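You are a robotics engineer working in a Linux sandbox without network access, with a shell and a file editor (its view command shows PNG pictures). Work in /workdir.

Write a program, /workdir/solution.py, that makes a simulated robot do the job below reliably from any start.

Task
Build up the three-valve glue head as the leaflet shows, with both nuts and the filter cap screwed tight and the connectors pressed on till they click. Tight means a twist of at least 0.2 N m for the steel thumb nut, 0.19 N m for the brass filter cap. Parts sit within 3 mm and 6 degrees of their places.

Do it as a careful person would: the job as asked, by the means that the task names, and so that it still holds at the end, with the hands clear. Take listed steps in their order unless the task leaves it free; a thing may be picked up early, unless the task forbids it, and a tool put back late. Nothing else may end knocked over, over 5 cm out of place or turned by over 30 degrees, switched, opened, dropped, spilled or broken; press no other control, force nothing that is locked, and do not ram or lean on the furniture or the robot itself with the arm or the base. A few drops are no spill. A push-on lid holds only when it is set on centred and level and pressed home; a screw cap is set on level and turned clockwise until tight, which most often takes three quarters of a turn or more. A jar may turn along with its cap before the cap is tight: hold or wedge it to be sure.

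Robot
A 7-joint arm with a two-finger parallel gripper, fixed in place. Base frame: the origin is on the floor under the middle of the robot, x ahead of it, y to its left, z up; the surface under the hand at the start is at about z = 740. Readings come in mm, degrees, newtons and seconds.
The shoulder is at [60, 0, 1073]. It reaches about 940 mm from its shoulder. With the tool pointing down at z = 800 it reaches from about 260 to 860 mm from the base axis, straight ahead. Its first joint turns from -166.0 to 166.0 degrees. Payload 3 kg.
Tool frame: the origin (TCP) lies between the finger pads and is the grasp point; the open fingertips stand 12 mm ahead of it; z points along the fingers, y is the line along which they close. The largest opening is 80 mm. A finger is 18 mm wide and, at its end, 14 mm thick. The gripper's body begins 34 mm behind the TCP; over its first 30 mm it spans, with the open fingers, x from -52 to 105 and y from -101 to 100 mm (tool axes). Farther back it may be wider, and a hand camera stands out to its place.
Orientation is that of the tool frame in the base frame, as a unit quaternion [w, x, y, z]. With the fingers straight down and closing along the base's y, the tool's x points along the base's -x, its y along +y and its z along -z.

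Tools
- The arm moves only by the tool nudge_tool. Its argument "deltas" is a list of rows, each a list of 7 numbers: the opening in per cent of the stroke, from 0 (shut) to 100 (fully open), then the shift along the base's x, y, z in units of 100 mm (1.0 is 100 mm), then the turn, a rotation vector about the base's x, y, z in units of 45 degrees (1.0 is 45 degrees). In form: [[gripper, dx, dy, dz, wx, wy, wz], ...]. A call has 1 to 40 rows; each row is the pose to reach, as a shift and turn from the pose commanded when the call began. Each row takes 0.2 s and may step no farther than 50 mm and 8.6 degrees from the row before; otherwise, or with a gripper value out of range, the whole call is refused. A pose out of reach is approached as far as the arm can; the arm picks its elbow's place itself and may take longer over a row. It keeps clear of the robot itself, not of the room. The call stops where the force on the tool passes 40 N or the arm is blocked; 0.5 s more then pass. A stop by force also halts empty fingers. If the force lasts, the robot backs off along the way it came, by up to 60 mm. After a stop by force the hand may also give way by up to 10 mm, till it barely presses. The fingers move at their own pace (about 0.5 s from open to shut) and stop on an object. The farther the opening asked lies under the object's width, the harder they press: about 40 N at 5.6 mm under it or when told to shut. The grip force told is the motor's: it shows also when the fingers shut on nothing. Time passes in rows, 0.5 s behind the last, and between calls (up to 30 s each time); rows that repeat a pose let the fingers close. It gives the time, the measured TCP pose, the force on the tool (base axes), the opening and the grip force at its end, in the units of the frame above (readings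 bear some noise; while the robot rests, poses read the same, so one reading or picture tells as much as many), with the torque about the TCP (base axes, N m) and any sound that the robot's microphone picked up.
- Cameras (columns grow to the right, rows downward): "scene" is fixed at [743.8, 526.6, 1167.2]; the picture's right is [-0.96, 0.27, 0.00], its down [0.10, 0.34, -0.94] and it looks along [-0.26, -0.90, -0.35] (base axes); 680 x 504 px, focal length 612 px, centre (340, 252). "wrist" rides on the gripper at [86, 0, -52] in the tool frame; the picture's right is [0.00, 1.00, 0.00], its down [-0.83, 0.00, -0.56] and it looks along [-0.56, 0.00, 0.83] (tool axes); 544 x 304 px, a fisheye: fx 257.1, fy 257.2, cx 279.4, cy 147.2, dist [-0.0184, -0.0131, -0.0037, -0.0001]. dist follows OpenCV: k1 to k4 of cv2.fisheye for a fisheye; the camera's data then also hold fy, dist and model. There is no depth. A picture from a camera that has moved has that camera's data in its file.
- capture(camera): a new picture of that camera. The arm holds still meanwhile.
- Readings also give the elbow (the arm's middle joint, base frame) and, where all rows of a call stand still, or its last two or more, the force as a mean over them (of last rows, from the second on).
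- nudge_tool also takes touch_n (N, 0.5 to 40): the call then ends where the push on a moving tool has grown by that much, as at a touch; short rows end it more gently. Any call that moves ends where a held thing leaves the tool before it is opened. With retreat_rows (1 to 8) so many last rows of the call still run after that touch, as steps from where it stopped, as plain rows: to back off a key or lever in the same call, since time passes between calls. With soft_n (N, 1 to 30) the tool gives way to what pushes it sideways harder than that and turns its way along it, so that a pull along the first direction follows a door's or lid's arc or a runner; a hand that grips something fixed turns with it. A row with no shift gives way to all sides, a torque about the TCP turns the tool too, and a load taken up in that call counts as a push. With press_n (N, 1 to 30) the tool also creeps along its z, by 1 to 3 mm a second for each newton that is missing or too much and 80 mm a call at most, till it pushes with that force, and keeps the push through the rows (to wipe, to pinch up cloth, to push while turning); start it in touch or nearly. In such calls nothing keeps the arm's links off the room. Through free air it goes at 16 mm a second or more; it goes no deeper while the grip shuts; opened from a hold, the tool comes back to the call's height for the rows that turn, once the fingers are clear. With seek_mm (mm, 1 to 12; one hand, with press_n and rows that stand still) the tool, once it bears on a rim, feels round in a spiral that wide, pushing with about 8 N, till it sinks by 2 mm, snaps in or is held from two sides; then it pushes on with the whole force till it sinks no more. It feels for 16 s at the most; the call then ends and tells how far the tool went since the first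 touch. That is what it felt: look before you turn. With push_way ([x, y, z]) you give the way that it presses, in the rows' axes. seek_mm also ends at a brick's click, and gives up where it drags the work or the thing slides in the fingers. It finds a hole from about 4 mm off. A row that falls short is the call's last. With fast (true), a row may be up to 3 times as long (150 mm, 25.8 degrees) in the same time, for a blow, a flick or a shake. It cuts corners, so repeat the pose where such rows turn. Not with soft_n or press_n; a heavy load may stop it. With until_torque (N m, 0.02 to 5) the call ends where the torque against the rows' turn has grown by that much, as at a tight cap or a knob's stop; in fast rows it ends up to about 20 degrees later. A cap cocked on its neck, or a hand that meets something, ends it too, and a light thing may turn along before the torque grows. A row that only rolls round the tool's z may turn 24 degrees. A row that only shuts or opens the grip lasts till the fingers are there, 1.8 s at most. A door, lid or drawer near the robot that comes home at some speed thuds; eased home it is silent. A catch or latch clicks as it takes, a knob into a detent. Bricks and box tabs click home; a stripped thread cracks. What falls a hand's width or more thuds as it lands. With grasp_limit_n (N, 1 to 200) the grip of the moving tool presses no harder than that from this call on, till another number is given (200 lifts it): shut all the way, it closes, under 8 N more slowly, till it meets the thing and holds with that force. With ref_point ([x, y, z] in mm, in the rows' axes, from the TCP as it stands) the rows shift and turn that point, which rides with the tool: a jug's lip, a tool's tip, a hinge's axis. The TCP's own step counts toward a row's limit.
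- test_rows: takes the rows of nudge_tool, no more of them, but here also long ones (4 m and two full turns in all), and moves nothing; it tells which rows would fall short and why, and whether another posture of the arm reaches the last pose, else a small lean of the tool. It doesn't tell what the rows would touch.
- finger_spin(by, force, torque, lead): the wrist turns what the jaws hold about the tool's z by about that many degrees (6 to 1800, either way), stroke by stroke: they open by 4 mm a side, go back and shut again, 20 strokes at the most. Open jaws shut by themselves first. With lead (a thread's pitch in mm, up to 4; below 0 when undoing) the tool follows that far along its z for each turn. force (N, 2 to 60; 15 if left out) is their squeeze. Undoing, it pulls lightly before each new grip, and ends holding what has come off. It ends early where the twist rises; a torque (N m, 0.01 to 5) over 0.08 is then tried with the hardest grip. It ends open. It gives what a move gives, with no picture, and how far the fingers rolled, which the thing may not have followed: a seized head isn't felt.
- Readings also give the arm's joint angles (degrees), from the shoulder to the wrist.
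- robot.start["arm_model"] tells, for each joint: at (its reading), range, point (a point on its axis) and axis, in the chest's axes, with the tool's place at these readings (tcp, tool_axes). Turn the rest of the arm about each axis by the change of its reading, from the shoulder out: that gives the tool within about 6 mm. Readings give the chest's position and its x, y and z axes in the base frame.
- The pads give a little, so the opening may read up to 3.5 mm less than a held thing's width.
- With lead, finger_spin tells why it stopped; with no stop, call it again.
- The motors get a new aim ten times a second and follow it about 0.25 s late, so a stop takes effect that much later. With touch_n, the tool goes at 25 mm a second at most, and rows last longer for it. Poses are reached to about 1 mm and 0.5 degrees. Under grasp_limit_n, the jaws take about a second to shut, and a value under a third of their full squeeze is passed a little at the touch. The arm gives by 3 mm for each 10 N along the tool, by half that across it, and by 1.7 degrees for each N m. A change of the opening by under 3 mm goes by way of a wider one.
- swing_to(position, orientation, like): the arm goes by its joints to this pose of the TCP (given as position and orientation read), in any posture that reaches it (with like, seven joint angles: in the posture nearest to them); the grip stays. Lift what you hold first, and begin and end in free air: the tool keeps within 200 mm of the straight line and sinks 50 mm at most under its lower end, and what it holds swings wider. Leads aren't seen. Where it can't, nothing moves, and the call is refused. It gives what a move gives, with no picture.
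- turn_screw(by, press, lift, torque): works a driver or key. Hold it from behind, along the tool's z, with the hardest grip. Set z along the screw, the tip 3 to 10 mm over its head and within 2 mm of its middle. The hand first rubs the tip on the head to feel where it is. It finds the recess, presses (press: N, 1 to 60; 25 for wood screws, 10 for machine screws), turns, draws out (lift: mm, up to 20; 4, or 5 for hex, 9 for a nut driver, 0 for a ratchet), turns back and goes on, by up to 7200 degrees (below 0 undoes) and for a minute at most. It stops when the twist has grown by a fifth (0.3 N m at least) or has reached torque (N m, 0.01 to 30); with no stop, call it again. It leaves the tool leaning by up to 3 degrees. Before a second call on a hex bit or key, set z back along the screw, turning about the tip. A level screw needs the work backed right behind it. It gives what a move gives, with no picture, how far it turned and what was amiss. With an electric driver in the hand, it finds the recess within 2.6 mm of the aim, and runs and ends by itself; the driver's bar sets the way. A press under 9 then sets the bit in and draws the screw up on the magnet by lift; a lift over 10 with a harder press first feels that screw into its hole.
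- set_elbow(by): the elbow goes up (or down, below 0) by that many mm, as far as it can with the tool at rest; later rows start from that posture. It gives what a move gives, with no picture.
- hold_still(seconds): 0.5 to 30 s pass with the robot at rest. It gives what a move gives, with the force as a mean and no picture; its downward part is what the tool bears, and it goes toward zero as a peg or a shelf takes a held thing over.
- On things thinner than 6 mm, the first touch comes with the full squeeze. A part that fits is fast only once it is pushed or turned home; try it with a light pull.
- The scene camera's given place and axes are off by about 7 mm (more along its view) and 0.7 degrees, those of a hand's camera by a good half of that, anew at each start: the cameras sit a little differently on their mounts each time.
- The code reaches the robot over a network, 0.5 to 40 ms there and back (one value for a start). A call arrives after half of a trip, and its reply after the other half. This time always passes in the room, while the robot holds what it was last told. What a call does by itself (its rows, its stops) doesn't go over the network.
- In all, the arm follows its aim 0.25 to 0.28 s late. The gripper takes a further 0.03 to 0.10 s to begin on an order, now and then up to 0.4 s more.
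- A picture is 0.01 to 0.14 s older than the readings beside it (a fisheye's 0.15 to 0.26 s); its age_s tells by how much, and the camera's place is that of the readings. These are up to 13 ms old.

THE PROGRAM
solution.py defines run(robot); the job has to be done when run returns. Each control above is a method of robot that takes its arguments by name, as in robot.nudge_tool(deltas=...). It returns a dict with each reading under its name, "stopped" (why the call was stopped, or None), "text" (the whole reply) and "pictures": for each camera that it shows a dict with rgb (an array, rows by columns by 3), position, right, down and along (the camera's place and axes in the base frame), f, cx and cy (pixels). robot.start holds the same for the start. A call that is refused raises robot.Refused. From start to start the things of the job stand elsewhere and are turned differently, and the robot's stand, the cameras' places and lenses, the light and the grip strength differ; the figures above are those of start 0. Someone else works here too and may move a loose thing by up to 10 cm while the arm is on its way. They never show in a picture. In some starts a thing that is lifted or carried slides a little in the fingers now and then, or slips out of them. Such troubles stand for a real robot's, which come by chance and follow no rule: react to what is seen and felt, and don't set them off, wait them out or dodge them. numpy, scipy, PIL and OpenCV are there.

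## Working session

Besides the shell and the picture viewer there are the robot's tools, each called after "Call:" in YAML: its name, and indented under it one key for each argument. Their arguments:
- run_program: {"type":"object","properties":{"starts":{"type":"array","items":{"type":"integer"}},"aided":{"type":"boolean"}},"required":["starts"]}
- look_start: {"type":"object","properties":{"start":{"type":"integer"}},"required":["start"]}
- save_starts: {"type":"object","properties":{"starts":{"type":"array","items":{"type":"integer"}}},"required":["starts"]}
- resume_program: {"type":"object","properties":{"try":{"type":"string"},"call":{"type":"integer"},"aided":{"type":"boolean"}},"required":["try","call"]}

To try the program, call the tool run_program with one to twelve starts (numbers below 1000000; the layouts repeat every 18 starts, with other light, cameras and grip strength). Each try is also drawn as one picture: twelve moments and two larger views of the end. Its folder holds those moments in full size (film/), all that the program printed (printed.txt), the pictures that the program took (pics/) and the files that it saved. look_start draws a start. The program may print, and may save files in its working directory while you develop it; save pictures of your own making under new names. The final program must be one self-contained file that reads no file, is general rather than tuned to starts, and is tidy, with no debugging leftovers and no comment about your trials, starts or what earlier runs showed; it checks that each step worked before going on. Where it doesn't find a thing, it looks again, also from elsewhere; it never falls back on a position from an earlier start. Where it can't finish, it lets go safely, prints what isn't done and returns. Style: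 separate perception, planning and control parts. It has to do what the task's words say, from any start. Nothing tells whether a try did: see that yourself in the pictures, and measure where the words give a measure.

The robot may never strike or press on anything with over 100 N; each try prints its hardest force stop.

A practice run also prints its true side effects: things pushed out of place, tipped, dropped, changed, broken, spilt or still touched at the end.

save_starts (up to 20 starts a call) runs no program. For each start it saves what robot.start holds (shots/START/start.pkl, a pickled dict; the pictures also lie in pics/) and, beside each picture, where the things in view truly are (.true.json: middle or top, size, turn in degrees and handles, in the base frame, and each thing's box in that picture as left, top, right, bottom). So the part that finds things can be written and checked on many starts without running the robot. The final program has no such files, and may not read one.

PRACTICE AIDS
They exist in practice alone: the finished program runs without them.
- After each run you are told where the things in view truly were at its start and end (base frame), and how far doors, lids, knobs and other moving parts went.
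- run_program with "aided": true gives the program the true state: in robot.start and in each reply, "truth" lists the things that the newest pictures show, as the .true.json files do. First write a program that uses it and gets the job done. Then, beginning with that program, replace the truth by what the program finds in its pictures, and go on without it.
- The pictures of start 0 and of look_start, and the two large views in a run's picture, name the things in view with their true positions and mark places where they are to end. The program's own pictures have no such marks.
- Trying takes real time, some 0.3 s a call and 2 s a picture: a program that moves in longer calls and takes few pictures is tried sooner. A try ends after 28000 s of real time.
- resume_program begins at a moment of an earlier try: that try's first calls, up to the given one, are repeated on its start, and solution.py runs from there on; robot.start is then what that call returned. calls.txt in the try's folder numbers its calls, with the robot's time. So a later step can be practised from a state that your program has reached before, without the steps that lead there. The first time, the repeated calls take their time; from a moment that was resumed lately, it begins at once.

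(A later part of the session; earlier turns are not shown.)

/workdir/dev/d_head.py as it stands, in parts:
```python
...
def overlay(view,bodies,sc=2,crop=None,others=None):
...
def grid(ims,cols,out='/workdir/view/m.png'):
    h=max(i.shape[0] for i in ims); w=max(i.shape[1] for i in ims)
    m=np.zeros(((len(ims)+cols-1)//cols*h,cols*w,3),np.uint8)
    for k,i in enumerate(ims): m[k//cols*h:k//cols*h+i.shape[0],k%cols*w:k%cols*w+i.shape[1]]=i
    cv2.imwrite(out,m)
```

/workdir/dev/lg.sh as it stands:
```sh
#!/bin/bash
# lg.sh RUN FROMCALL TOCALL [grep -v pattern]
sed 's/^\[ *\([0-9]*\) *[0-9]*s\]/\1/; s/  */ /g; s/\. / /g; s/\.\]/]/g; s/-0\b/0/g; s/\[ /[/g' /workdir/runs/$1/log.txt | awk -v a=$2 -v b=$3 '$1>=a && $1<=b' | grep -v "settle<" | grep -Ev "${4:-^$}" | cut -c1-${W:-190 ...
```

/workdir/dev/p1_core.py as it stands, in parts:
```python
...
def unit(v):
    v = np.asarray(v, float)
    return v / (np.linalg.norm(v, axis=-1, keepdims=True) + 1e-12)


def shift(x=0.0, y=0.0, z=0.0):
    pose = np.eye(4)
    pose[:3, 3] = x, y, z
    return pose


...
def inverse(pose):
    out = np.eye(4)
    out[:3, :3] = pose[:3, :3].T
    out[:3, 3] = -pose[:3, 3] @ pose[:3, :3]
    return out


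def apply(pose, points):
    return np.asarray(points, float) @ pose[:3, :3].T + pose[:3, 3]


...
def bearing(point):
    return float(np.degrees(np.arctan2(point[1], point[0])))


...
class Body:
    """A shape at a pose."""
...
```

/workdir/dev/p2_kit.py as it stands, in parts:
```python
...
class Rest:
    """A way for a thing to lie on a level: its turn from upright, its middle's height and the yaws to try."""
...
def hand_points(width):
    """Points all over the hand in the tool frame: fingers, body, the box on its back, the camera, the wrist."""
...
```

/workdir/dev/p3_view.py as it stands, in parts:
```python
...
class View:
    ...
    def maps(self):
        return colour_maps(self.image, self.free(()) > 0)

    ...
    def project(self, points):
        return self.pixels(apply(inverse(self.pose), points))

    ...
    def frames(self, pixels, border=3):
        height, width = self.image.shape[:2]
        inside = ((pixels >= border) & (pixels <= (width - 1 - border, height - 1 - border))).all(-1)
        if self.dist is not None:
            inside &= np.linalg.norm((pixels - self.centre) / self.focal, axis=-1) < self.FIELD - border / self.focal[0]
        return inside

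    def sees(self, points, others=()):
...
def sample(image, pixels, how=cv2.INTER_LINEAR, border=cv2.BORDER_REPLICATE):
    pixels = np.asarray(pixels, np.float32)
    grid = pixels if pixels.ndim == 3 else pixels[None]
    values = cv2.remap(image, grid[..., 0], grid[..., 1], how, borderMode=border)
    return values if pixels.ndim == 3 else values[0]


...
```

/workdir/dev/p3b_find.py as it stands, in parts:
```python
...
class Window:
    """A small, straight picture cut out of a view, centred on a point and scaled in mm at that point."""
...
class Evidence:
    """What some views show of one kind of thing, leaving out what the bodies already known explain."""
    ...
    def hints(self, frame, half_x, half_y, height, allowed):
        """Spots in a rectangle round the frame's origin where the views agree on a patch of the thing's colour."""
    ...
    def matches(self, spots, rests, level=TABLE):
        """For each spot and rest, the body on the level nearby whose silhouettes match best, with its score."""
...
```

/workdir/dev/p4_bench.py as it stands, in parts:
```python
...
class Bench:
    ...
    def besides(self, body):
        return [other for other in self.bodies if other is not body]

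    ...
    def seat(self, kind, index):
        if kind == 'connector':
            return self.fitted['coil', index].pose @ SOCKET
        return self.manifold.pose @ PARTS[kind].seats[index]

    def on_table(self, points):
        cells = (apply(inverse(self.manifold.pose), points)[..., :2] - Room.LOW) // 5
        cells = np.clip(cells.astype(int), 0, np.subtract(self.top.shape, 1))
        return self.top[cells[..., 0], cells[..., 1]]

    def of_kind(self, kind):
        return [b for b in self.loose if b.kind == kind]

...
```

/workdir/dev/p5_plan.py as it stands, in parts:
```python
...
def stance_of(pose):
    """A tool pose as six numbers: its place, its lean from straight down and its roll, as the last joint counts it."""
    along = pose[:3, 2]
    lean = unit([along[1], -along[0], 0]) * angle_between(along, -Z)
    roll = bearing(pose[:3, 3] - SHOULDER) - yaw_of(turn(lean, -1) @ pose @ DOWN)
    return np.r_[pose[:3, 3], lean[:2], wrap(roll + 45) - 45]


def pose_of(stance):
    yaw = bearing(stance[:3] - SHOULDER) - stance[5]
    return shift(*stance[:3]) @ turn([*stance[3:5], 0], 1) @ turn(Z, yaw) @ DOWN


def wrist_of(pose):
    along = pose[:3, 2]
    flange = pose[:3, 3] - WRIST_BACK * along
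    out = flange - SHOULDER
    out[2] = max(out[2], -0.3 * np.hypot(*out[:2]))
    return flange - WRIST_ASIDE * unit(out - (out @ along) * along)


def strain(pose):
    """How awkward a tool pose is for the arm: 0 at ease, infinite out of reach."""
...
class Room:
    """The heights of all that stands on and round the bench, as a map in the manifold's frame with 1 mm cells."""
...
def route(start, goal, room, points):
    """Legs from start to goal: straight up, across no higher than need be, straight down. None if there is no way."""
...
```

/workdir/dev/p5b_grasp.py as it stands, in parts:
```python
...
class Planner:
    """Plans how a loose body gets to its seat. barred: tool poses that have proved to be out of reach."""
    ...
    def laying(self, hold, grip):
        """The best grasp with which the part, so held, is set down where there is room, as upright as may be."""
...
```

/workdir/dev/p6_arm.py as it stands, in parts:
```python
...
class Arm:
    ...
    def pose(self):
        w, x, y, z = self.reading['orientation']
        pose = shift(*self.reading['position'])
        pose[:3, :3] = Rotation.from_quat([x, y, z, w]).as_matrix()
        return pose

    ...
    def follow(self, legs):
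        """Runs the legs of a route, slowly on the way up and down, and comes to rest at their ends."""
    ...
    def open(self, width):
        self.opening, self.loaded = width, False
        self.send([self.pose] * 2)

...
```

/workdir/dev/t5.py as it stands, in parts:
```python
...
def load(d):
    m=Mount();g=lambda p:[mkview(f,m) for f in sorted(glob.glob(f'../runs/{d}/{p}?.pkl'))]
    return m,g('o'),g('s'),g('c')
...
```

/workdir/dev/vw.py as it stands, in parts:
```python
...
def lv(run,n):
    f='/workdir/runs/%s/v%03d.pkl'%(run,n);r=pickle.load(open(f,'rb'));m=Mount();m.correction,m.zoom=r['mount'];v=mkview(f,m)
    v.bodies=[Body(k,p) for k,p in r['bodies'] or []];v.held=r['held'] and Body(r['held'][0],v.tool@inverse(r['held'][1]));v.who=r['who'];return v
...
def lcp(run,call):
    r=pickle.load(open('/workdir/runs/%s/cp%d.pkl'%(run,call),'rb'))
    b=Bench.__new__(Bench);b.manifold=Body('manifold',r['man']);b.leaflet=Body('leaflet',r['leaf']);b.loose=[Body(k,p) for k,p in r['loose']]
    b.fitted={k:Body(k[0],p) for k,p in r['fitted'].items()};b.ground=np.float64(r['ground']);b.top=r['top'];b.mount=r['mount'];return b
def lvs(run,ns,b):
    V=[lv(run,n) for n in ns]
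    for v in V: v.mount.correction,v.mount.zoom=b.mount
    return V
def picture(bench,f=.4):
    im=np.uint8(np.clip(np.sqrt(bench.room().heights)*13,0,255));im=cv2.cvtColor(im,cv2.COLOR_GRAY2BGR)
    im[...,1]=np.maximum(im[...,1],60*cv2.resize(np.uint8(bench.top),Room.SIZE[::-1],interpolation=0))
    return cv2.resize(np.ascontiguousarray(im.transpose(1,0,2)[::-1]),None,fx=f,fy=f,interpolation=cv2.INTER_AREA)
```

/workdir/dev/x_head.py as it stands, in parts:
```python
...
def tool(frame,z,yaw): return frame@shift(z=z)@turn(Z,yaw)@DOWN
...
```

```bash
cd /workdir; python3 - <<'E'
import pickle,glob
s=pickle.load(open(sorted(glob.glob('shots/*/start.pkl'))[0],'rb'))
print(s['arm_model']); print([k for k in s])
E
grep -h "leant\|blocked" runs/025_start26/log.txt | cut -c1-330; grep -h "leant" runs/025_start21/log.txt | cut -c1-400 | sed -n '1p;4p'; sed -n 225,226p runs/025_start21/calls.txt | cut -c1-300
```

```text
{'at': [-5.7, -11.94, -1.92, 120.97, -0.42, 70.96, -7.45], 'range': [[-164.0, 164.0], [-99.0, 99.0], [-164.0, 164.0], [6.0, 174.0], [-164.0, 164.0], [-33.0, 179.0], [-209.0, 119.0]], 'point': [[60.0, 0.0, 0.0], [60.0, 0.0, 0.0], [-5.0, 6.5, 309.2], [75.0, -4.3, 326.2], [461.5, -55.4, 279.0], [461.5, -55.4, 279.0], [548.8, -66.8, 172.0]], 'axis': [[0.0, 0.0, 1.0], [0.0994, 0.995, 0.0], [-0.2058, 0.0206, 0.9784], [0.132, 0.9912, 0.0069], [0.9373, -0.1226, -0.3261], [0.1296, 0.9916, 0.0], [0.0001, 0.0, -1.0]], 'slides': [False, False, False, False, False, False, False], 'tcp': [548.8, -66.8, 72.0], 'tool_axes': [[-1.0, 0.0, -0.0001], [0.0, 1.0, 0.0], [0.0001, 0.0, -1.0]]}
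['stopped', 'text', 't', 'position', 'orientation', 'wrist_force', 'torque', 'width', 'finger_force', 'joint angles', 'elbow', 'chest position', 'chest axes', 'pictures', 'arm_model']
[ 784  865s]    follow<travel<set_down       n24 p[381.5 -89.   54.4] q7 -104 F[-1. -1.  4.] Tz 0.01 w 0.1 g 33 t 1115  the forearm leant on something, up to 50 N / hardest press of base, trunk or arm so far: 45 N / stopped in row 24: the held thing left the tool
[ 785  866s]    move<unload<withdraw         n4  p[381.1 -88.3  54.3] q7 -104 F[-0. -0. -0.] Tz 0.04 w 0.1 g 33 t 1117  the forearm leant on something, up to 11 N / hardest press of base, trunk or arm so far: 45 N
[ 786  867s]    open<withdraw                n2  p[380.9 -87.9  54.6] q7 -104 F[-0. -0.  0.] Tz 0.01 w 8.0 g 0 t 1118  the forearm leant on something, up to 9 N / hardest press of base, trunk or arm so far: 45 N
[ 787  868s]    move<rise<withdraw           n11 p[379.9 -88.7 189.8] q7 -111 F[ 0. -0.  1.] Tz -0.03 w 8.0 g 0 t 1121  the forearm leant on something, up to 6 N / hardest press of base, trunk or arm so far: 45 N
[ 859  953s]    follow<travel<set_down       n7  p[386.6 -93.3  62.1] q7 -105 F[ 1.  0. -1.] Tz 0.04 w 21.7 g 33 t 1231  the forearm leant on something, up to 37 N / hardest press of base, trunk or arm so far: 45 N / stopped in row 7: the arm was blocked (forearm on something outside)
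[ 859  953s] TROUBLE connector 1 the arm was stopped on its way (stopped in row 7: the arm was blocked (forearm on something outside); the commanded pose is now the measured one)
[ 861  955s]    follow<travel<set_down       n10 p[381.1 -89.2  51.8] q7 -104 F[-0.  0. -0.] Tz -0.03 w 21.7 g 33 t 1233  the forearm leant on something, up to 30 N / hardest press of base, trunk or arm so far: 45 N
[ 862  956s]    approach<set_down            n4  p[382.6 -87.8  50.2] q7 -103 F[-1.  0. -0.] Tz -0.01 w 21.7 g 33 t 1234 {'touch_n': 8} the forearm leant on something, up to 106 N / hardest press of base, trunk or arm so far: 104 N / stopped in row 2: the arm was blocked (forearm on something outside)
[ 863  957s]    unload<approach<set_down     n3  p[382.7 -87.9  51.3] q7 -103 F[ 0. -0. -0.] Tz 0.00 w 21.7 g 33 t 1236  the forearm leant on something, up to 24 N / hardest press of base, trunk or arm so far: 104 N
[ 864  957s]    open<let_go<set_down         n2  p[382.7 -87.8  51.5] q7 -103 F[-0.  0. -0.] Tz -0.03 w 36.5 g 0 t 1237  the forearm leant on something, up to 13 N / hardest press of base, trunk or arm so far: 104 N
[ 865  958s]    move<rise<let_go<set_down    n5  p[381.9 -87.3  99.2] q7 -105 F[-2.  0. -2.] Tz -0.01 w 36.5 g 0 t 1238  the forearm leant on something, up to 12 N / hardest press of base, trunk or arm so far: 104 N
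[ 225  294s]    approach<take                n6  p[-56.5 198.9  53.3] q7 -10 F[-1.  1. -0.] Tz -0.03 w 35.3 g 0 t 341 {'touch_n': 8} the forearm leant on something, up to 34 N / stopped in row 6: the arm was blocked (forearm on something outside)
[ 238  307s]    approach<take                n6  p[-57.5 200.3  53.8] q7 -12 F[-1. -0. -0.] Tz -0.02 w 35.1 g 0 t 365 {'touch_n': 8} the wrist leant on something, up to 38 N / hardest press of base, trunk or arm so far: 32 N / stopped in row 6: the arm was blocked (hand on something outside)
225 341.2 s nudge_tool
226 342.4 s nudge_tool
```

```bash
cd /workdir/dev; grep -h "UNREACH" ../runs/025_start26/log.txt | cut -c1-230 | sed -n '1,3p;12,14p;24,26p;40,42p'; ./lg.sh 025_start26 850 862 "view|confirm rev" | cut -c1-150; cat > t20.py <<'E'
__name__='x';exec(open('vw.py').read())
def links(pose,q7):
    # u from q7: at q7=-7.45, tool DOWN, u=(0.9916,-0.1296,0)
    best=None
    a=pose[:3,2]
    ang=np.radians(q7)
    u=-pose[:3,0]*np.cos(ang)+pose[:3,1]*np.sin(ang)
    W=pose[:3,3]-207*a-88*u
    return W,np.cross(u,a),u
p=shift(548.9,-66.8,1145.2)@DOWN;print(links(p,-7.45))
b=lcp('025_start21',220);v=lv('025_start21',int(sys.argv[1]));print(v.who)
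back=inverse(b.manifold.pose)
for q7,z in ((-10,53.3),):
    p=v.tool.copy();p[2,3]=TABLE+z;W,s,u=links(p,q7)
    print('W',apply(back,W),'side',back[:3,:3]@s,'model',apply(back,wrist_of(p)),'shoulder',apply(back,SHOULDER),'a',back[:3,:3]@p[:3,2])
b=lcp('025_start26',859);r=pickle.load(open('../runs/025_start26/cp859.pkl','rb'));k,hold,g=r['held'];back=inverse(b.manifold.pose)
pl=Planner(b,Body(k,shift(*apply(b.manifold.pose,(386,-93,62)))),b.seat('connector',1),[]);gr=pl.laying(hold,PARTS[k].grips[g]);p=gr.pose.copy();print(apply(back,p[:3,3]),stance_of(p))
p[2,3]=TABLE+52;W,s,u=links(p,-104)
print('W',apply(back,W),'side',back[:3,:3]@s,'model',apply(back,wrist_of(p)),'shoulder',apply(back,SHOULDER),'a',back[:3,:3]@p[:3,2])
E
python3 t20.py $(grep -E "^\[ 224" ../runs/025_start21/log.txt | grep view | sed 's/.*view v0*\([0-9]*\).*/\1/')
```

```text
[  29   32s]   UNREACHABLE view<survey [ 604.  -78.  926.    0.   -0. -180.] strain 5 would fall short: row 9, 10 (row 9: joint 2, 7 at its end (1 is at the shoulder); short by 2.0 mm and 14.0 degrees; another posture of the arm r
[  30   33s]   UNREACHABLE view<survey [ 581.  -75.  927.   -1.  -10. -180.] strain 5 would fall short: row 9, 10 (row 9: joint 7 at its end (1 is at the shoulder); short by 1.0 mm and 11.0 degrees; another posture of the arm reac
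[  31   34s]   UNREACHABLE view<survey [ 626.  -81.  921.    1.   10. -180.] strain 5 would fall short: row 9, 10 (row 9: joint 2, 7 at its end (1 is at the shoulder); short by 2.0 mm and 17.0 degrees; another posture of the arm r
[ 305  397s]   UNREACHABLE travel<take [ 785. -322.  772.  -14.   -6. -137.] strain 0 would fall short: row 8, 9, 10 (row 8: joint 7 at its end (1 is at the shoulder); short by 10.0 mm and 84.0 degrees; another posture of the arm 
[ 306  398s]   UNREACHABLE travel<take [ 786. -322.  772.  -15.   -1. -117.] strain 1 would fall short: row 9, 10 (row 9: joint 1 at its end (1 is at the shoulder); short by 53.0 mm and 346.0 degrees; another posture of the arm re
[ 307  399s]   UNREACHABLE travel<take [ 786. -323.  772.   -4.   -3. -147.] strain 4 would fall short: row 8, 9, 10, 11 (row 8: joint 7 at its end (1 is at the shoulder); short by 11.0 mm and 97.0 degrees; another posture of the 
[ 317  407s]   UNREACHABLE travel<take [ 785. -321.  771.  -24.   -6. -127.] strain 0 would fall short: row 8, 9, 10 (row 8: joint 7 at its end (1 is at the shoulder); short by 11.0 mm and 89.0 degrees; another posture of the arm 
[ 325  411s]   UNREACHABLE travel<set_down [ 445. -473.  772.    6.  -24.  -66.] strain 0 would fall short: row 6, 7, 8 (row 6: joint 1, 2 at its end (1 is at the shoulder); short by 24.0 mm and 6.0 degrees; another posture of the
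[ 334  419s]   UNREACHABLE view<circle<examine<look_for<s [ 518. -422.  915.    6.   24.  -28.] strain 0 would fall short: row 2, 3, 4 (row 2: joint 1 at its end (1 is at the shoulder); short by 7.0 mm and 5.0 degrees; another pos
[ 681  741s]   UNREACHABLE travel<take [ 644. -412.  760.   -9.   18.  -63.] strain 0 would fall short: row 3, 4, 5, 6 (row 3: joint 1 at its end (1 is at the shoulder); short by 6.0 mm and 0.0 degrees; another posture of the arm 
[ 682  743s]   UNREACHABLE travel<take [ 641. -414.  760.    9.  -18.  -63.] strain 0 would fall short: row 4, 5, 6 (row 4: joint 1, 2 at its end (1 is at the shoulder); short by 10.0 mm and 2.0 degrees; another posture of the arm
[ 683  745s]   UNREACHABLE travel<take [ 638. -415.  760.   -0.    0.   27.] strain 0 would fall short: row 4, 5, 6 (row 4: joint 1 at its end (1 is at the shoulder); short by 21.0 mm and 6.0 degrees; another posture of the arm re
851 follow<travel<take n17 p[377.2 -89.9 65.7] q7 26 F[0 0 0] Tz 0.02 w 10.2 g 0 t 1216 hardest press of base, trunk or arm so far: 45 N
852 open<take n2 p[377.3 -89.8 64.6] q7 27 F[0 0 0] Tz 0.02 w 37.0 g 0 t 1217 hardest press of base, trunk or arm so far: 45 N
853 confirm take connector [376 -90 12] True 0.49(0.40) 0.16(0.24) 0.32(0.34) 0.15(0.24) (no truth near)
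854 approach<take n6 p[378.4 -90.3 20.9] q7 27 F[0 0 0] Tz 0.03 w 37.0 g 0 t 1220 {'touch_n': 8} hardest press of base, trunk or arm so far: 45 N
855 move<approach<take n3 p[379.1 -90.5 15 ] q7 27 F[0 0 0] Tz 0.02 w 37.0 g 0 t 1221 {'touch_n': 8} hardest press of base, trunk or arm so far: 45 N
856 squeeze<take n2 p[379.1 -90.5 15 ] q7 27 F[0 0 0] Tz 0.03 w 21.7 g 33 t 1222 {'grasp_limit_n': 35.0} hardest press of base, trunk or arm so far: 4
858 follow<travel<set_down n27 p[380.3 -89.8 81.7] q7 -101 F[0 0 -1] Tz 0.01 w 21.7 g 33 t 1228 hardest press of base, trunk or arm so far: 45 N
859 follow<travel<set_down n7 p[386.6 -93.3 62.1] q7 -105 F[1 0 -1] Tz 0.04 w 21.7 g 33 t 1231 the forearm leant on something, up to 37 N / hardest pr
859 TROUBLE connector 1 the arm was stopped on its way (stopped in row 7: the arm was blocked (forearm on something outside); the commanded pose is no
859 CHECKPOINT connector 1
861 follow<travel<set_down n10 p[381.1 -89.2 51.8] q7 -104 F[0 0 0] Tz 0.03 w 21.7 g 33 t 1233 the forearm leant on something, up to 30 N / hardest pr
862 approach<set_down n4 p[382.6 -87.8 50.2] q7 -103 F[-1 0 0] Tz 0.01 w 21.7 g 33 t 1234 {'touch_n': 8} the forearm leant on something, up to 106 N /
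(array([ 461.64,  -55.39, 1352.2 ]), array([0.13, 0.99, 0.  ]), array([ 0.99, -0.13, -0.  ]))
take
W [  9.35  17.55 173.54] side [-0.95 -0.28  0.1 ] model [ -0.53  15.12 174.89] shoulder [ 154.8  -647.66  333.  ] a [-0.24  0.52 -0.82]
[385.   -95.    17.03] [ 494.56 -423.08  757.03  -43.3    25.   -104.23]
W [193.12 -82.89 168.75] side [-0.42  0.52 -0.74] model [214.31 -96.09 198.48] shoulder [ -37.93 -529.71  333.  ] a [ 0.66 -0.38 -0.64]
```

```bash
cd /workdir; cat > solution.py <<'E'
exec(open('/workdir/dev/d_head.py').read())
def run(robot):
    arm=Arm(robot);empty=Room(shift(z=TABLE-400),np.zeros((2,2)),[]);rng=np.random.default_rng(int(abs(robot.start['position'][1])*10));rec=[]
    b0=bearing(arm.pose[:3,3]-SHOULDER)
    for k in range(70):
        while 1:
            r=rng.uniform(300,850);az=b0+rng.uniform(-30,30);lean=rng.choice([0,0,0,20,40]);la=rng.uniform(0,360)
            p=pose_of(np.r_[SHOULDER[:2]+r*np.array([np.cos(np.radians(az)),np.sin(np.radians(az))]),rng.uniform(900,960),lean*np.cos(np.radians(la)),lean*np.sin(np.radians(la)),rng.uniform(-170,80)])
            if r<720 and strain(p)<20:
                legs=route(arm.pose,p,empty,hand_points(10))
                if legs: break
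        try: arm.follow(legs);st=''
        except Trouble as e: st=str(e)[:150]
        rec.append((arm.pose,arm.reading['joint angles'],arm.reading['elbow'],p,st))
    pickle.dump(rec,open('rec.pkl','wb'))
E
```

```text
(no output)
```

Call:
run_program:
  starts: [26]
  aided: true

```text
start 26: the program ran to its end; ended at 249 s after 74 calls; force stops 0; side effects: none; picture: runs/026_start26/film.png
truly, at the start (base frame, mm): small blue seal middle [516.0, -94.0, 744.0], turned -5.0 degrees; plunger needle middle [644.0, 252.0, 769.0], turned -101.0 degrees; core tube middle [879.0, 229.0, 766.0], turned -170.0 degrees; black valve coil middle [488.0, -255.0, 757.0], turned 62.0 degrees; small blue seal middle [557.0, 155.0, 744.0], turned 113.0 degrees; plunger needle middle [636.0, 208.0, 769.0], turned -101.0 degrees; core tube middle [762.0, -10.0, 766.0], turned 33.0 degrees; black valve coil middle [774.0, -326.0, 757.0], turned -77.0 degrees; small blue seal middle [441.0, 236.0, 744.0], turned 116.0 degrees; plunger needle middle [627.0, 164.0, 769.0], turned -101.0 degrees; core tube middle [356.0, 47.0, 766.0], turned -2.0 degrees; black valve coil middle [572.0, -386.0, 757.0], turned 144.0 degrees; red clamp bar middle [722.0, 113.0, 745.0], turned -92.0 degrees; short filter screen middle [561.0, -280.0, 763.0], turned 25.0 degrees; grey connector middle [638.0, -416.0, 752.0], turned -63.0 degrees; grey connector middle [827.0, -390.0, 752.0], turned -92.0 degrees
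truly, at the end (base frame, mm): small blue seal middle [516.0, -94.0, 744.0], turned -5.0 degrees; plunger needle middle [644.0, 252.0, 769.0], turned -101.0 degrees; core tube middle [879.0, 229.0, 766.0], turned -170.0 degrees; black valve coil middle [488.0, -255.0, 757.0], turned 62.0 degrees; small blue seal middle [557.0, 155.0, 744.0], turned 113.0 degrees; plunger needle middle [636.0, 208.0, 769.0], turned -101.0 degrees; core tube middle [762.0, -10.0, 766.0], turned 33.0 degrees; black valve coil middle [774.0, -326.0, 757.0], turned -77.0 degrees; small blue seal middle [441.0, 236.0, 744.0], turned 116.0 degrees; plunger needle middle [627.0, 164.0, 769.0], turned -101.0 degrees; core tube middle [356.0, 47.0, 766.0], turned -2.0 degrees; black valve coil middle [572.0, -386.0, 757.0], turned 144.0 degrees; red clamp bar middle [722.0, 113.0, 745.0], turned -92.0 degrees; short filter screen middle [561.0, -280.0, 763.0], turned 25.0 degrees; grey connector middle [638.0, -416.0, 752.0], turned -63.0 degrees; grey connector middle [827.0, -390.0, 752.0], turned -92.0 degrees
```

```bash
cd /workdir/dev; cat > t21.py <<'E'
exec(open('d_head.py').read())
rec=pickle.load(open('../runs/026_start26/rec.pkl','rb'))
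for pose,q,e,p,st in rec[:70]:
    a=pose[:3,2];ang=np.radians(q[6]);u=-pose[:3,0]*np.cos(ang)+pose[:3,1]*np.sin(ang);W=pose[:3,3]-207*a-88*u
    l=unit(W-SHOULDER);up=unit(Z-(Z@l)*l);s=np.cross(l,up);d=np.array(e)-SHOULDER
    sw=np.degrees(np.arctan2(d@s,d@up));S=stance_of(pose)
    print('r%3.0f az%4.0f ln%3.0f,%3.0f ro%4.0f|'%(np.hypot(*(S[:2]-SHOULDER[:2])),bearing(S[:3]-SHOULDER),S[3],S[4],S[5]),*['%4.0f'%x for x in q],'sw%4.0f dW%3.0f'%(sw,np.linalg.norm(W-wrist_of(pose))),st[30:100])
E
python3 t21.py
```

```text
r301 az -39 ln-28, 29 ro-161|    1  -13  -23  162  -48   61 -106 sw   6 dW 55 
r440 az -31 ln  0,  0 ro  51|  -14   -8  -18  147   -4   42   54 sw   3 dW  5 
r575 az -14 ln  5,-19 ro  49|   -7   14   -6  132   34   20   19 sw  -1 dW 38 
r367 az -27 ln  0,  0 ro -88|  -15  -14  -14  162   -6   33  -84 sw   4 dW  6 
r391 az -36 ln 20,  1 ro  25|  -29   -9  -13  146   14   59   11 sw   2 dW 18 
r649 az  -2 ln  0,  0 ro -79|   -7   27    6  104   -3   49  -77 sw   3 dW  3 
r344 az   9 ln 14,-14 ro-161|    2  -21   12  172   52   19 -204 sw  -4 dW 53 
r398 az -33 ln 33,-22 ro-159|  -22   -6  -25  149   46   56 -206 sw   2 dW 51 
r554 az   2 ln  0, -0 ro -43|   -3    9    5  125   -1   46  -42 sw   1 dW  1 
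r337 az -25 ln -0,  0 ro -78|  -17  -18   -9  167   -6   31  -74 sw   3 dW  6 
r533 az   3 ln 11,-17 ro -36|    4    3   -1  140   29   22  -61 sw   0 dW 32 
r399 az -29 ln -0,  0 ro -34|  -18  -11  -12  155   -4   36  -31 sw   2 dW  5 
r407 az  -7 ln  0, -0 ro -42|   -4  -11   -3  154   -0   38  -41 sw   1 dW  1 
r696 az  11 ln  0, -0 ro-129|    2   36   10   92   -8   53 -125 sw   6 dW  7 
r484 az -22 ln  0,  0 ro -48|  -10    2  -12  140    0   39  -48 sw  -0 dW  0 
r506 az -31 ln-20, -0 ro  28|   -8    6  -21  141  -34   28   60 sw  -3 dW 38 
r365 az -41 ln  0, -0 ro -20|  -12  -15  -32  162  -15   32  -10 sw   8 dW 16 
r654 az -11 ln  0, -0 ro -99|    1   27  -14  102    8   51 -104 sw  -6 dW  8 
r327 az -28 ln 19, -2 ro -70|  -12  -22  -24  162   12   48  -85 sw   9 dW 13 
r681 az -21 ln  0, -0 ro-101|   -4   34  -20   95   14   54 -109 sw -11 dW 12 
r363 az -46 ln  0, -0 ro -16|  -14  -23  -35  161  -20   40   -2 sw  13 dW 22 
r535 az   3 ln-16, 12 ro   4|   12   15   -5  118  -15   62   17 sw  -1 dW 17 
r618 az -26 ln 17, 36 ro-132|  -28   51    4   62   -2  106 -130 sw   1 dW  2 
r552 az -35 ln-13, 37 ro -65|   -9   30  -19  104  -20   76  -48 sw -10 dW 21 
r655 az -23 ln -0,  0 ro-160|  -29   26    7  101   -4   53 -157 sw   3 dW  4 
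r426 az   4 ln -0,  0 ro  41|   -4   -6    8  151    1   36   40 sw  -0 dW  1 
r655 az   7 ln -0, -0 ro-121|  -10   27   19  101  -10   53 -114 sw   8 dW 10 
r439 az -34 ln  4, 40 ro -55|  -21   18   -7  121  -13   79  -43 sw  -2 dW 17 
r477 az   1 ln  0, -0 ro  45|   -4   -0    4  141    0   39   45 sw   0 dW  0 
r535 az -43 ln -3, 20 ro -57|  -25   15  -14  118  -13   61  -46 sw  -2 dW 15 
r310 az   5 ln -0, -0 ro -76|    5  -26    0  172    0   34  -76 sw  -1 dW  0 
r654 az   3 ln -6, 19 ro  -7|    5   41   -1   80   -3   78   -4 sw  -1 dW  3 
r534 az -25 ln-15, 13 ro -60|  -10   14  -10  124  -21   52  -41 sw  -3 dW 22 
r548 az  -6 ln -0, -0 ro -92|  -10   10    4  127   -1   43  -91 sw   1 dW  1 
r554 az  -9 ln 38, 12 ro -97|  -26   26    7  106   29   76 -121 sw   4 dW 31 
r510 az   9 ln -0, -0 ro-154|  -10    5   19  135   -3   41 -152 sw   1 dW  3 
r332 az -28 ln -0, -0 ro -82|  -36  -24    9  167    6   36  -87 sw  -4 dW  7 
r670 az -39 ln -0,  0 ro-154|  -44   28    5   97   -4   56 -152 sw   3 dW  3 
r512 az -24 ln-18, -9 ro-137|  -26    6    0  142  -38   20 -103 sw  -0 dW 42 
r305 az -15 ln 19, 35 ro  21|  -24   -6    6  144    7   82   13 sw  -1 dW 11 
r354 az -29 ln  0,  0 ro  16|  -32  -22    3  162    2   40   14 sw  -2 dW  2 
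r385 az -25 ln  0,  0 ro-111|   -8  -15  -17  157   -7   37 -106 sw   5 dW  8 
r685 az -45 ln 20, -1 ro -19|  -30   46  -27   76   32   81  -37 sw -18 dW 25 
r527 az -24 ln-28, 29 ro-162|    0   18  -14  115  -30   73 -137 sw  -5 dW 34 
r677 az -18 ln -0,  0 ro -79|   -7   32  -13   96    8   52  -84 sw  -7 dW  8 
r622 az  -0 ln -0,  0 ro -50|   12   20  -13  109    6   52  -53 sw  -4 dW  6 
r570 az  -1 ln  0, -0 ro -76|    8   18   -9  123    5   40  -79 sw  -3 dW  5 
r553 az -18 ln  0,  0 ro -12|    6   11  -24  125    6   46  -16 sw  -4 dW  7 
r464 az   6 ln -0,  0 ro-141|   13    0   -6  144    0   36 -141 sw  -0 dW  0 
r705 az -10 ln 20, -1 ro -13|    2   43  -22   83   38   67  -37 sw -15 dW 30 
r309 az  -6 ln 10, 17 ro-163|    4  -14  -14  159    5   53 -169 sw   4 dW  6 
r500 az -40 ln  0, -0 ro -62|  -20    2  -21  136    1   42  -63 sw  -1 dW  1 
r484 az -43 ln  0, -0 ro -75|  -21    2  -22  140    1   39  -76 sw  -1 dW  1 
r706 az   5 ln -1,-40 ro-159|   18   31  -14  117   -6   -7 -150 sw  -7 dW  9 
r389 az -38 ln  0,  0 ro-146|  -30  -15   -8  156   -3   39 -143 sw   2 dW  4 
r440 az  -5 ln  7,-19 ro  43|  -20   -3   20  157   44   11    6 sw  -1 dW 49 
r664 az -40 ln-27,-28 ro-145|  -29   28  -18  124  -33  -12 -111 sw  -8 dW 48 
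r326 az -39 ln -0,  0 ro  22|  -35  -23   -4  169   -4   34   25 sw   1 dW  4 
r438 az -31 ln  0,  0 ro -38|  -20   -9  -12  147   -2   42  -36 sw   2 dW  3 
r498 az -28 ln -0, -0 ro  53|  -20    3   -8  137    0   40   53 sw  -1 dW  0 
r599 az  -1 ln -0,  0 ro  71|   -4   16    3  114   -1   50   72 sw   1 dW  1 
r398 az  -3 ln  6, 40 ro-148|  -28   12   24  126   -1   84 -147 sw   5 dW  1 
r551 az -45 ln 14, 14 ro-165|  -52   21    7  108   -2   71 -164 sw   3 dW  2 
r707 az -32 ln 13,-15 ro-160|  -50   35   17   93   13   48 -172 sw   9 dW 12 
r306 az  -0 ln 15,-13 ro-118|  -36  -44   38  174   61   49 -167 sw -28 dW 60 
r583 az -14 ln  0,  0 ro -21|  -54   26   42  119  -24   44   -5 sw  16 dW 25 
r342 az -44 ln -7, 19 ro  55|  -70  -19   35  158   -8   49   67 sw -11 dW  9 
r714 az -15 ln  0,  0 ro -23|  -46   46   41   84  -32   62   -6 sw  29 dW 26 
r651 az -30 ln  0,  0 ro-166|  -82   49   65  100  -49   64 -138 sw  44 dW 43 
r488 az -11 ln 18,-36 ro -33| -107   32   83  156  -14   -4  -40 sw  32 dW 16 
```

```bash
cd /workdir/dev; cat > t22.py <<'E'
exec(open('d_head.py').read())
rec=pickle.load(open('../runs/026_start26/rec.pkl','rb'))
def pred(pose,delta,floor):
    a=pose[:3,2];F=pose[:3,3]-207*a;u=unit(np.cross(a,np.cross(F-SHOULDER,a)))
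    for _ in range(4):
        line=F-88*u-SHOULDER;st=np.linalg.norm(line);h=np.hypot(*line[:2])
        dip=np.degrees(np.arccos(np.clip((st**2+FOREARM**2-UPPER_ARM**2)/(2*st*FOREARM),-1,1)))
        pitch=bearing([h,line[2]])-dip-12
        tp=bearing([a[:2]@line[:2]/h,a[2]])
        pitch=np.radians(max(pitch+delta,tp+floor))
        f=np.r_[line[:2]/h*np.cos(pitch),np.sin(pitch)];u=unit(f-(f@a)*a)
    return F-88*u
for delta in (0,4,8,12):
  for floor in (10,20,30,40):
    E=[]
    for pose,q,e,p,st in rec:
        a=pose[:3,2];ang=np.radians(q[6]);u=-pose[:3,0]*np.cos(ang)+pose[:3,1]*np.sin(ang);W=pose[:3,3]-207*a-88*u
        if abs(q[2])<30 and a[2]>-.98: E.append(np.linalg.norm(W-pred(pose,delta,floor)))
    print(delta,floor,len(E),np.round(np.sort(E)[::-1][:10]),np.mean(E).round(1))
E
python3 t22.py; cat > t23.py <<'E'
__name__='x';exec(open('vw.py').read())
run='025_start21';b=lcp(run,47);b.suspects={}
import glob
V=lvs(run,range(1,17),b);print([v.who[:12] for v in V])
p=apply(b.manifold.pose,(-184,-17,23));print(b.on_table(p),b.ground[(800-184)//5-3:(800-184)//5+3,(700-17)//5])
W=[v for v in V if 'overview' not in v.who]
ev=Evidence('filter',W,b.bodies);sp=ev.hints(b.manifold.pose,540,340,TABLE+23,b.on_table);print([np.round(apply(inverse(b.manifold.pose),s)) for s in sp])
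print([(round(s,2),np.round(apply(inverse(b.manifold.pose),m.middle))) for s,m in ev.matches([p],[Rest('filter')])])
ims=[overlay(v,[],2,(p,50)) for v in W if v.frames(v.project(p))]
cv2.imwrite('/workdir/view/a.png',picture(b,.5));grid(ims,6)
E
python3 t23.py
```

```text
0 10 28 [42. 16. 14. 13. 13. 12. 10.  9.  7.  5.] 6.7
0 20 28 [43. 29. 27. 13. 13. 12. 10. 10.  9.  7.] 7.9
0 30 28 [46. 37. 36. 20. 20. 13. 13. 12. 12. 10.] 10.0
0 40 28 [47. 41. 41. 27. 26. 18. 15. 13. 13. 12.] 11.6
4 10 28 [42. 22. 22. 15. 14. 10. 10.  9.  8.  7.] 7.3
4 20 28 [43. 29. 27. 15. 14. 10. 10.  9.  8.  7.] 7.6
4 30 28 [46. 37. 36. 20. 20. 15. 14. 12. 10.  9.] 9.5
4 40 28 [47. 41. 41. 27. 26. 18. 15. 15. 14. 10.] 11.1
8 10 28 [42. 27. 25. 16. 16. 15. 13. 13. 10.  8.] 8.5
8 20 28 [43. 29. 27. 16. 16. 15. 13. 13. 10.  8.] 8.5
8 30 28 [46. 37. 36. 20. 20. 16. 16. 13. 12.  8.] 9.8
8 40 28 [47. 41. 41. 27. 26. 18. 16. 16. 15. 13.] 11.3
12 10 28 [42. 31. 29. 18. 18. 17. 17. 17. 13. 11.] 9.9
12 20 28 [43. 31. 29. 18. 18. 17. 17. 17. 13. 11.] 9.7
12 30 28 [46. 37. 36. 20. 20. 18. 17. 17. 13. 11.] 10.6
12 40 28 [47. 41. 41. 27. 26. 18. 18. 17. 17. 15.] 11.9
['overview<sur', 'overview<sur', 'view<sweep<s', 'view<sweep<s', 'view<sweep<s', 'view<sweep<s', 'view<sweep<s', 'view<sweep<s', 'view<sweep<s', 'view<sweep<s', 'view<survey', 'view<survey', 'view<survey', 'view<survey', 'view<survey', 'take']
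True [0. 0. 0. 0. 0. 0.]
[array([228., 241.,  23.]), array([242., 258.,  23.]), array([249., 275.,  23.]), array([-95.,  20.,  23.]), array([-540.,  255.,   23.]), array([ 320., -316.,   23.]), array([-207.,  -14.,   23.]), array([-540.,  272.,   23.]), array([ 303., -313.,   23.]), array([  58., -316.,   23.]), array([  99., -313.,   23.]), array([-540.,  309.,   23.]), array([ 286., -313.,   23.]), array([-540.,  292.,   23.]), array([  31., -320.,   23.]), array([252., 292.,  23.]), array([  82., -316.,   23.]), array([ 116., -313.,   23.]), array([ 344., -323.,   23.]), array([-540.,  326.,   23.]), array([ 133., -313.,   23.]), array([ 388., -330.,   23.]), array([ 249., -313.,   23.]), array([ 269., -313.,   23.]), array([ 150., -313.,   23.]), array([ 228., -313.,   23.]), array([ 446., -330.,   23.]), array([ 361., -330.,   23.]), array([ 211., -313.,   23.]), array([-350., -330.,   23.]), array([ 191., -313.,   23.]), array([ 167., -313.,   23.]), array([ 466., -330.,   23.]), array([-288., -330.,   23.]), array([ 429., -330.,   23.]), array([  14., -323.,   23.]), array([ 504., -330.,   23.]), array([ 405., -330.,   23.]), array([-540.,  238.,   23.]), array([157.,  24.,  23.])]
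[(np.float64(0.37), array([-184.,  -17.,   23.]))]
```

View /workdir/view/m.png

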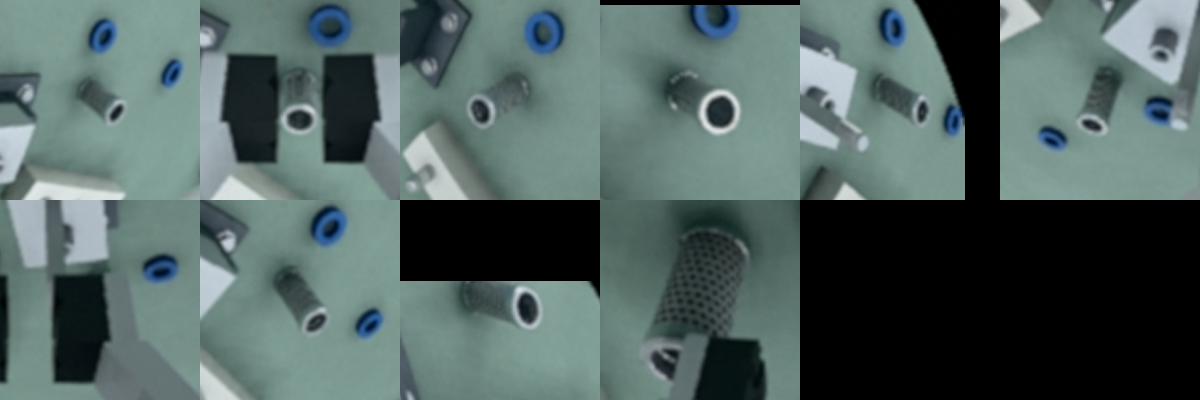

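```bash
cd /workdir/dev; cat > t24.py <<'E'
__name__='x';exec(open('vw.py').read())
rows=[]
for run in ('025_start21','025_start0','025_start24','025_start26'):
    cps=sorted(int(f.split('cp')[-1][:-4]) for f in glob.glob('../runs/%s/cp*.pkl'%run));b=lcp(run,cps[2])
    f=b.of_kind('filter')[0];V=[v for v in lvs(run,range(3,11),b) if v.sees(f.points,b.besides(f)).mean()>.9][:3]
    for v in V+[None]*(3-len(V)):
        if v is None: rows+=[np.zeros((110,110,3),np.uint8)]*3;continue
        w=Window(v,f.middle,55,0.9);im=sample(v.image,w.pixels)
        logs=np.log(im+12);g=logs[...,1]-np.median(logs[...,1])
        rows+=[np.uint8(im[:,:,::-1]),np.uint8(255*sample(v.maps['grey'],w.pixels))[...,None].repeat(3,2),np.uint8(np.clip(128+200*g,0,255))[...,None].repeat(3,2)]
grid(rows,9)
E
python3 t24.py
```

```text
(no output)
```

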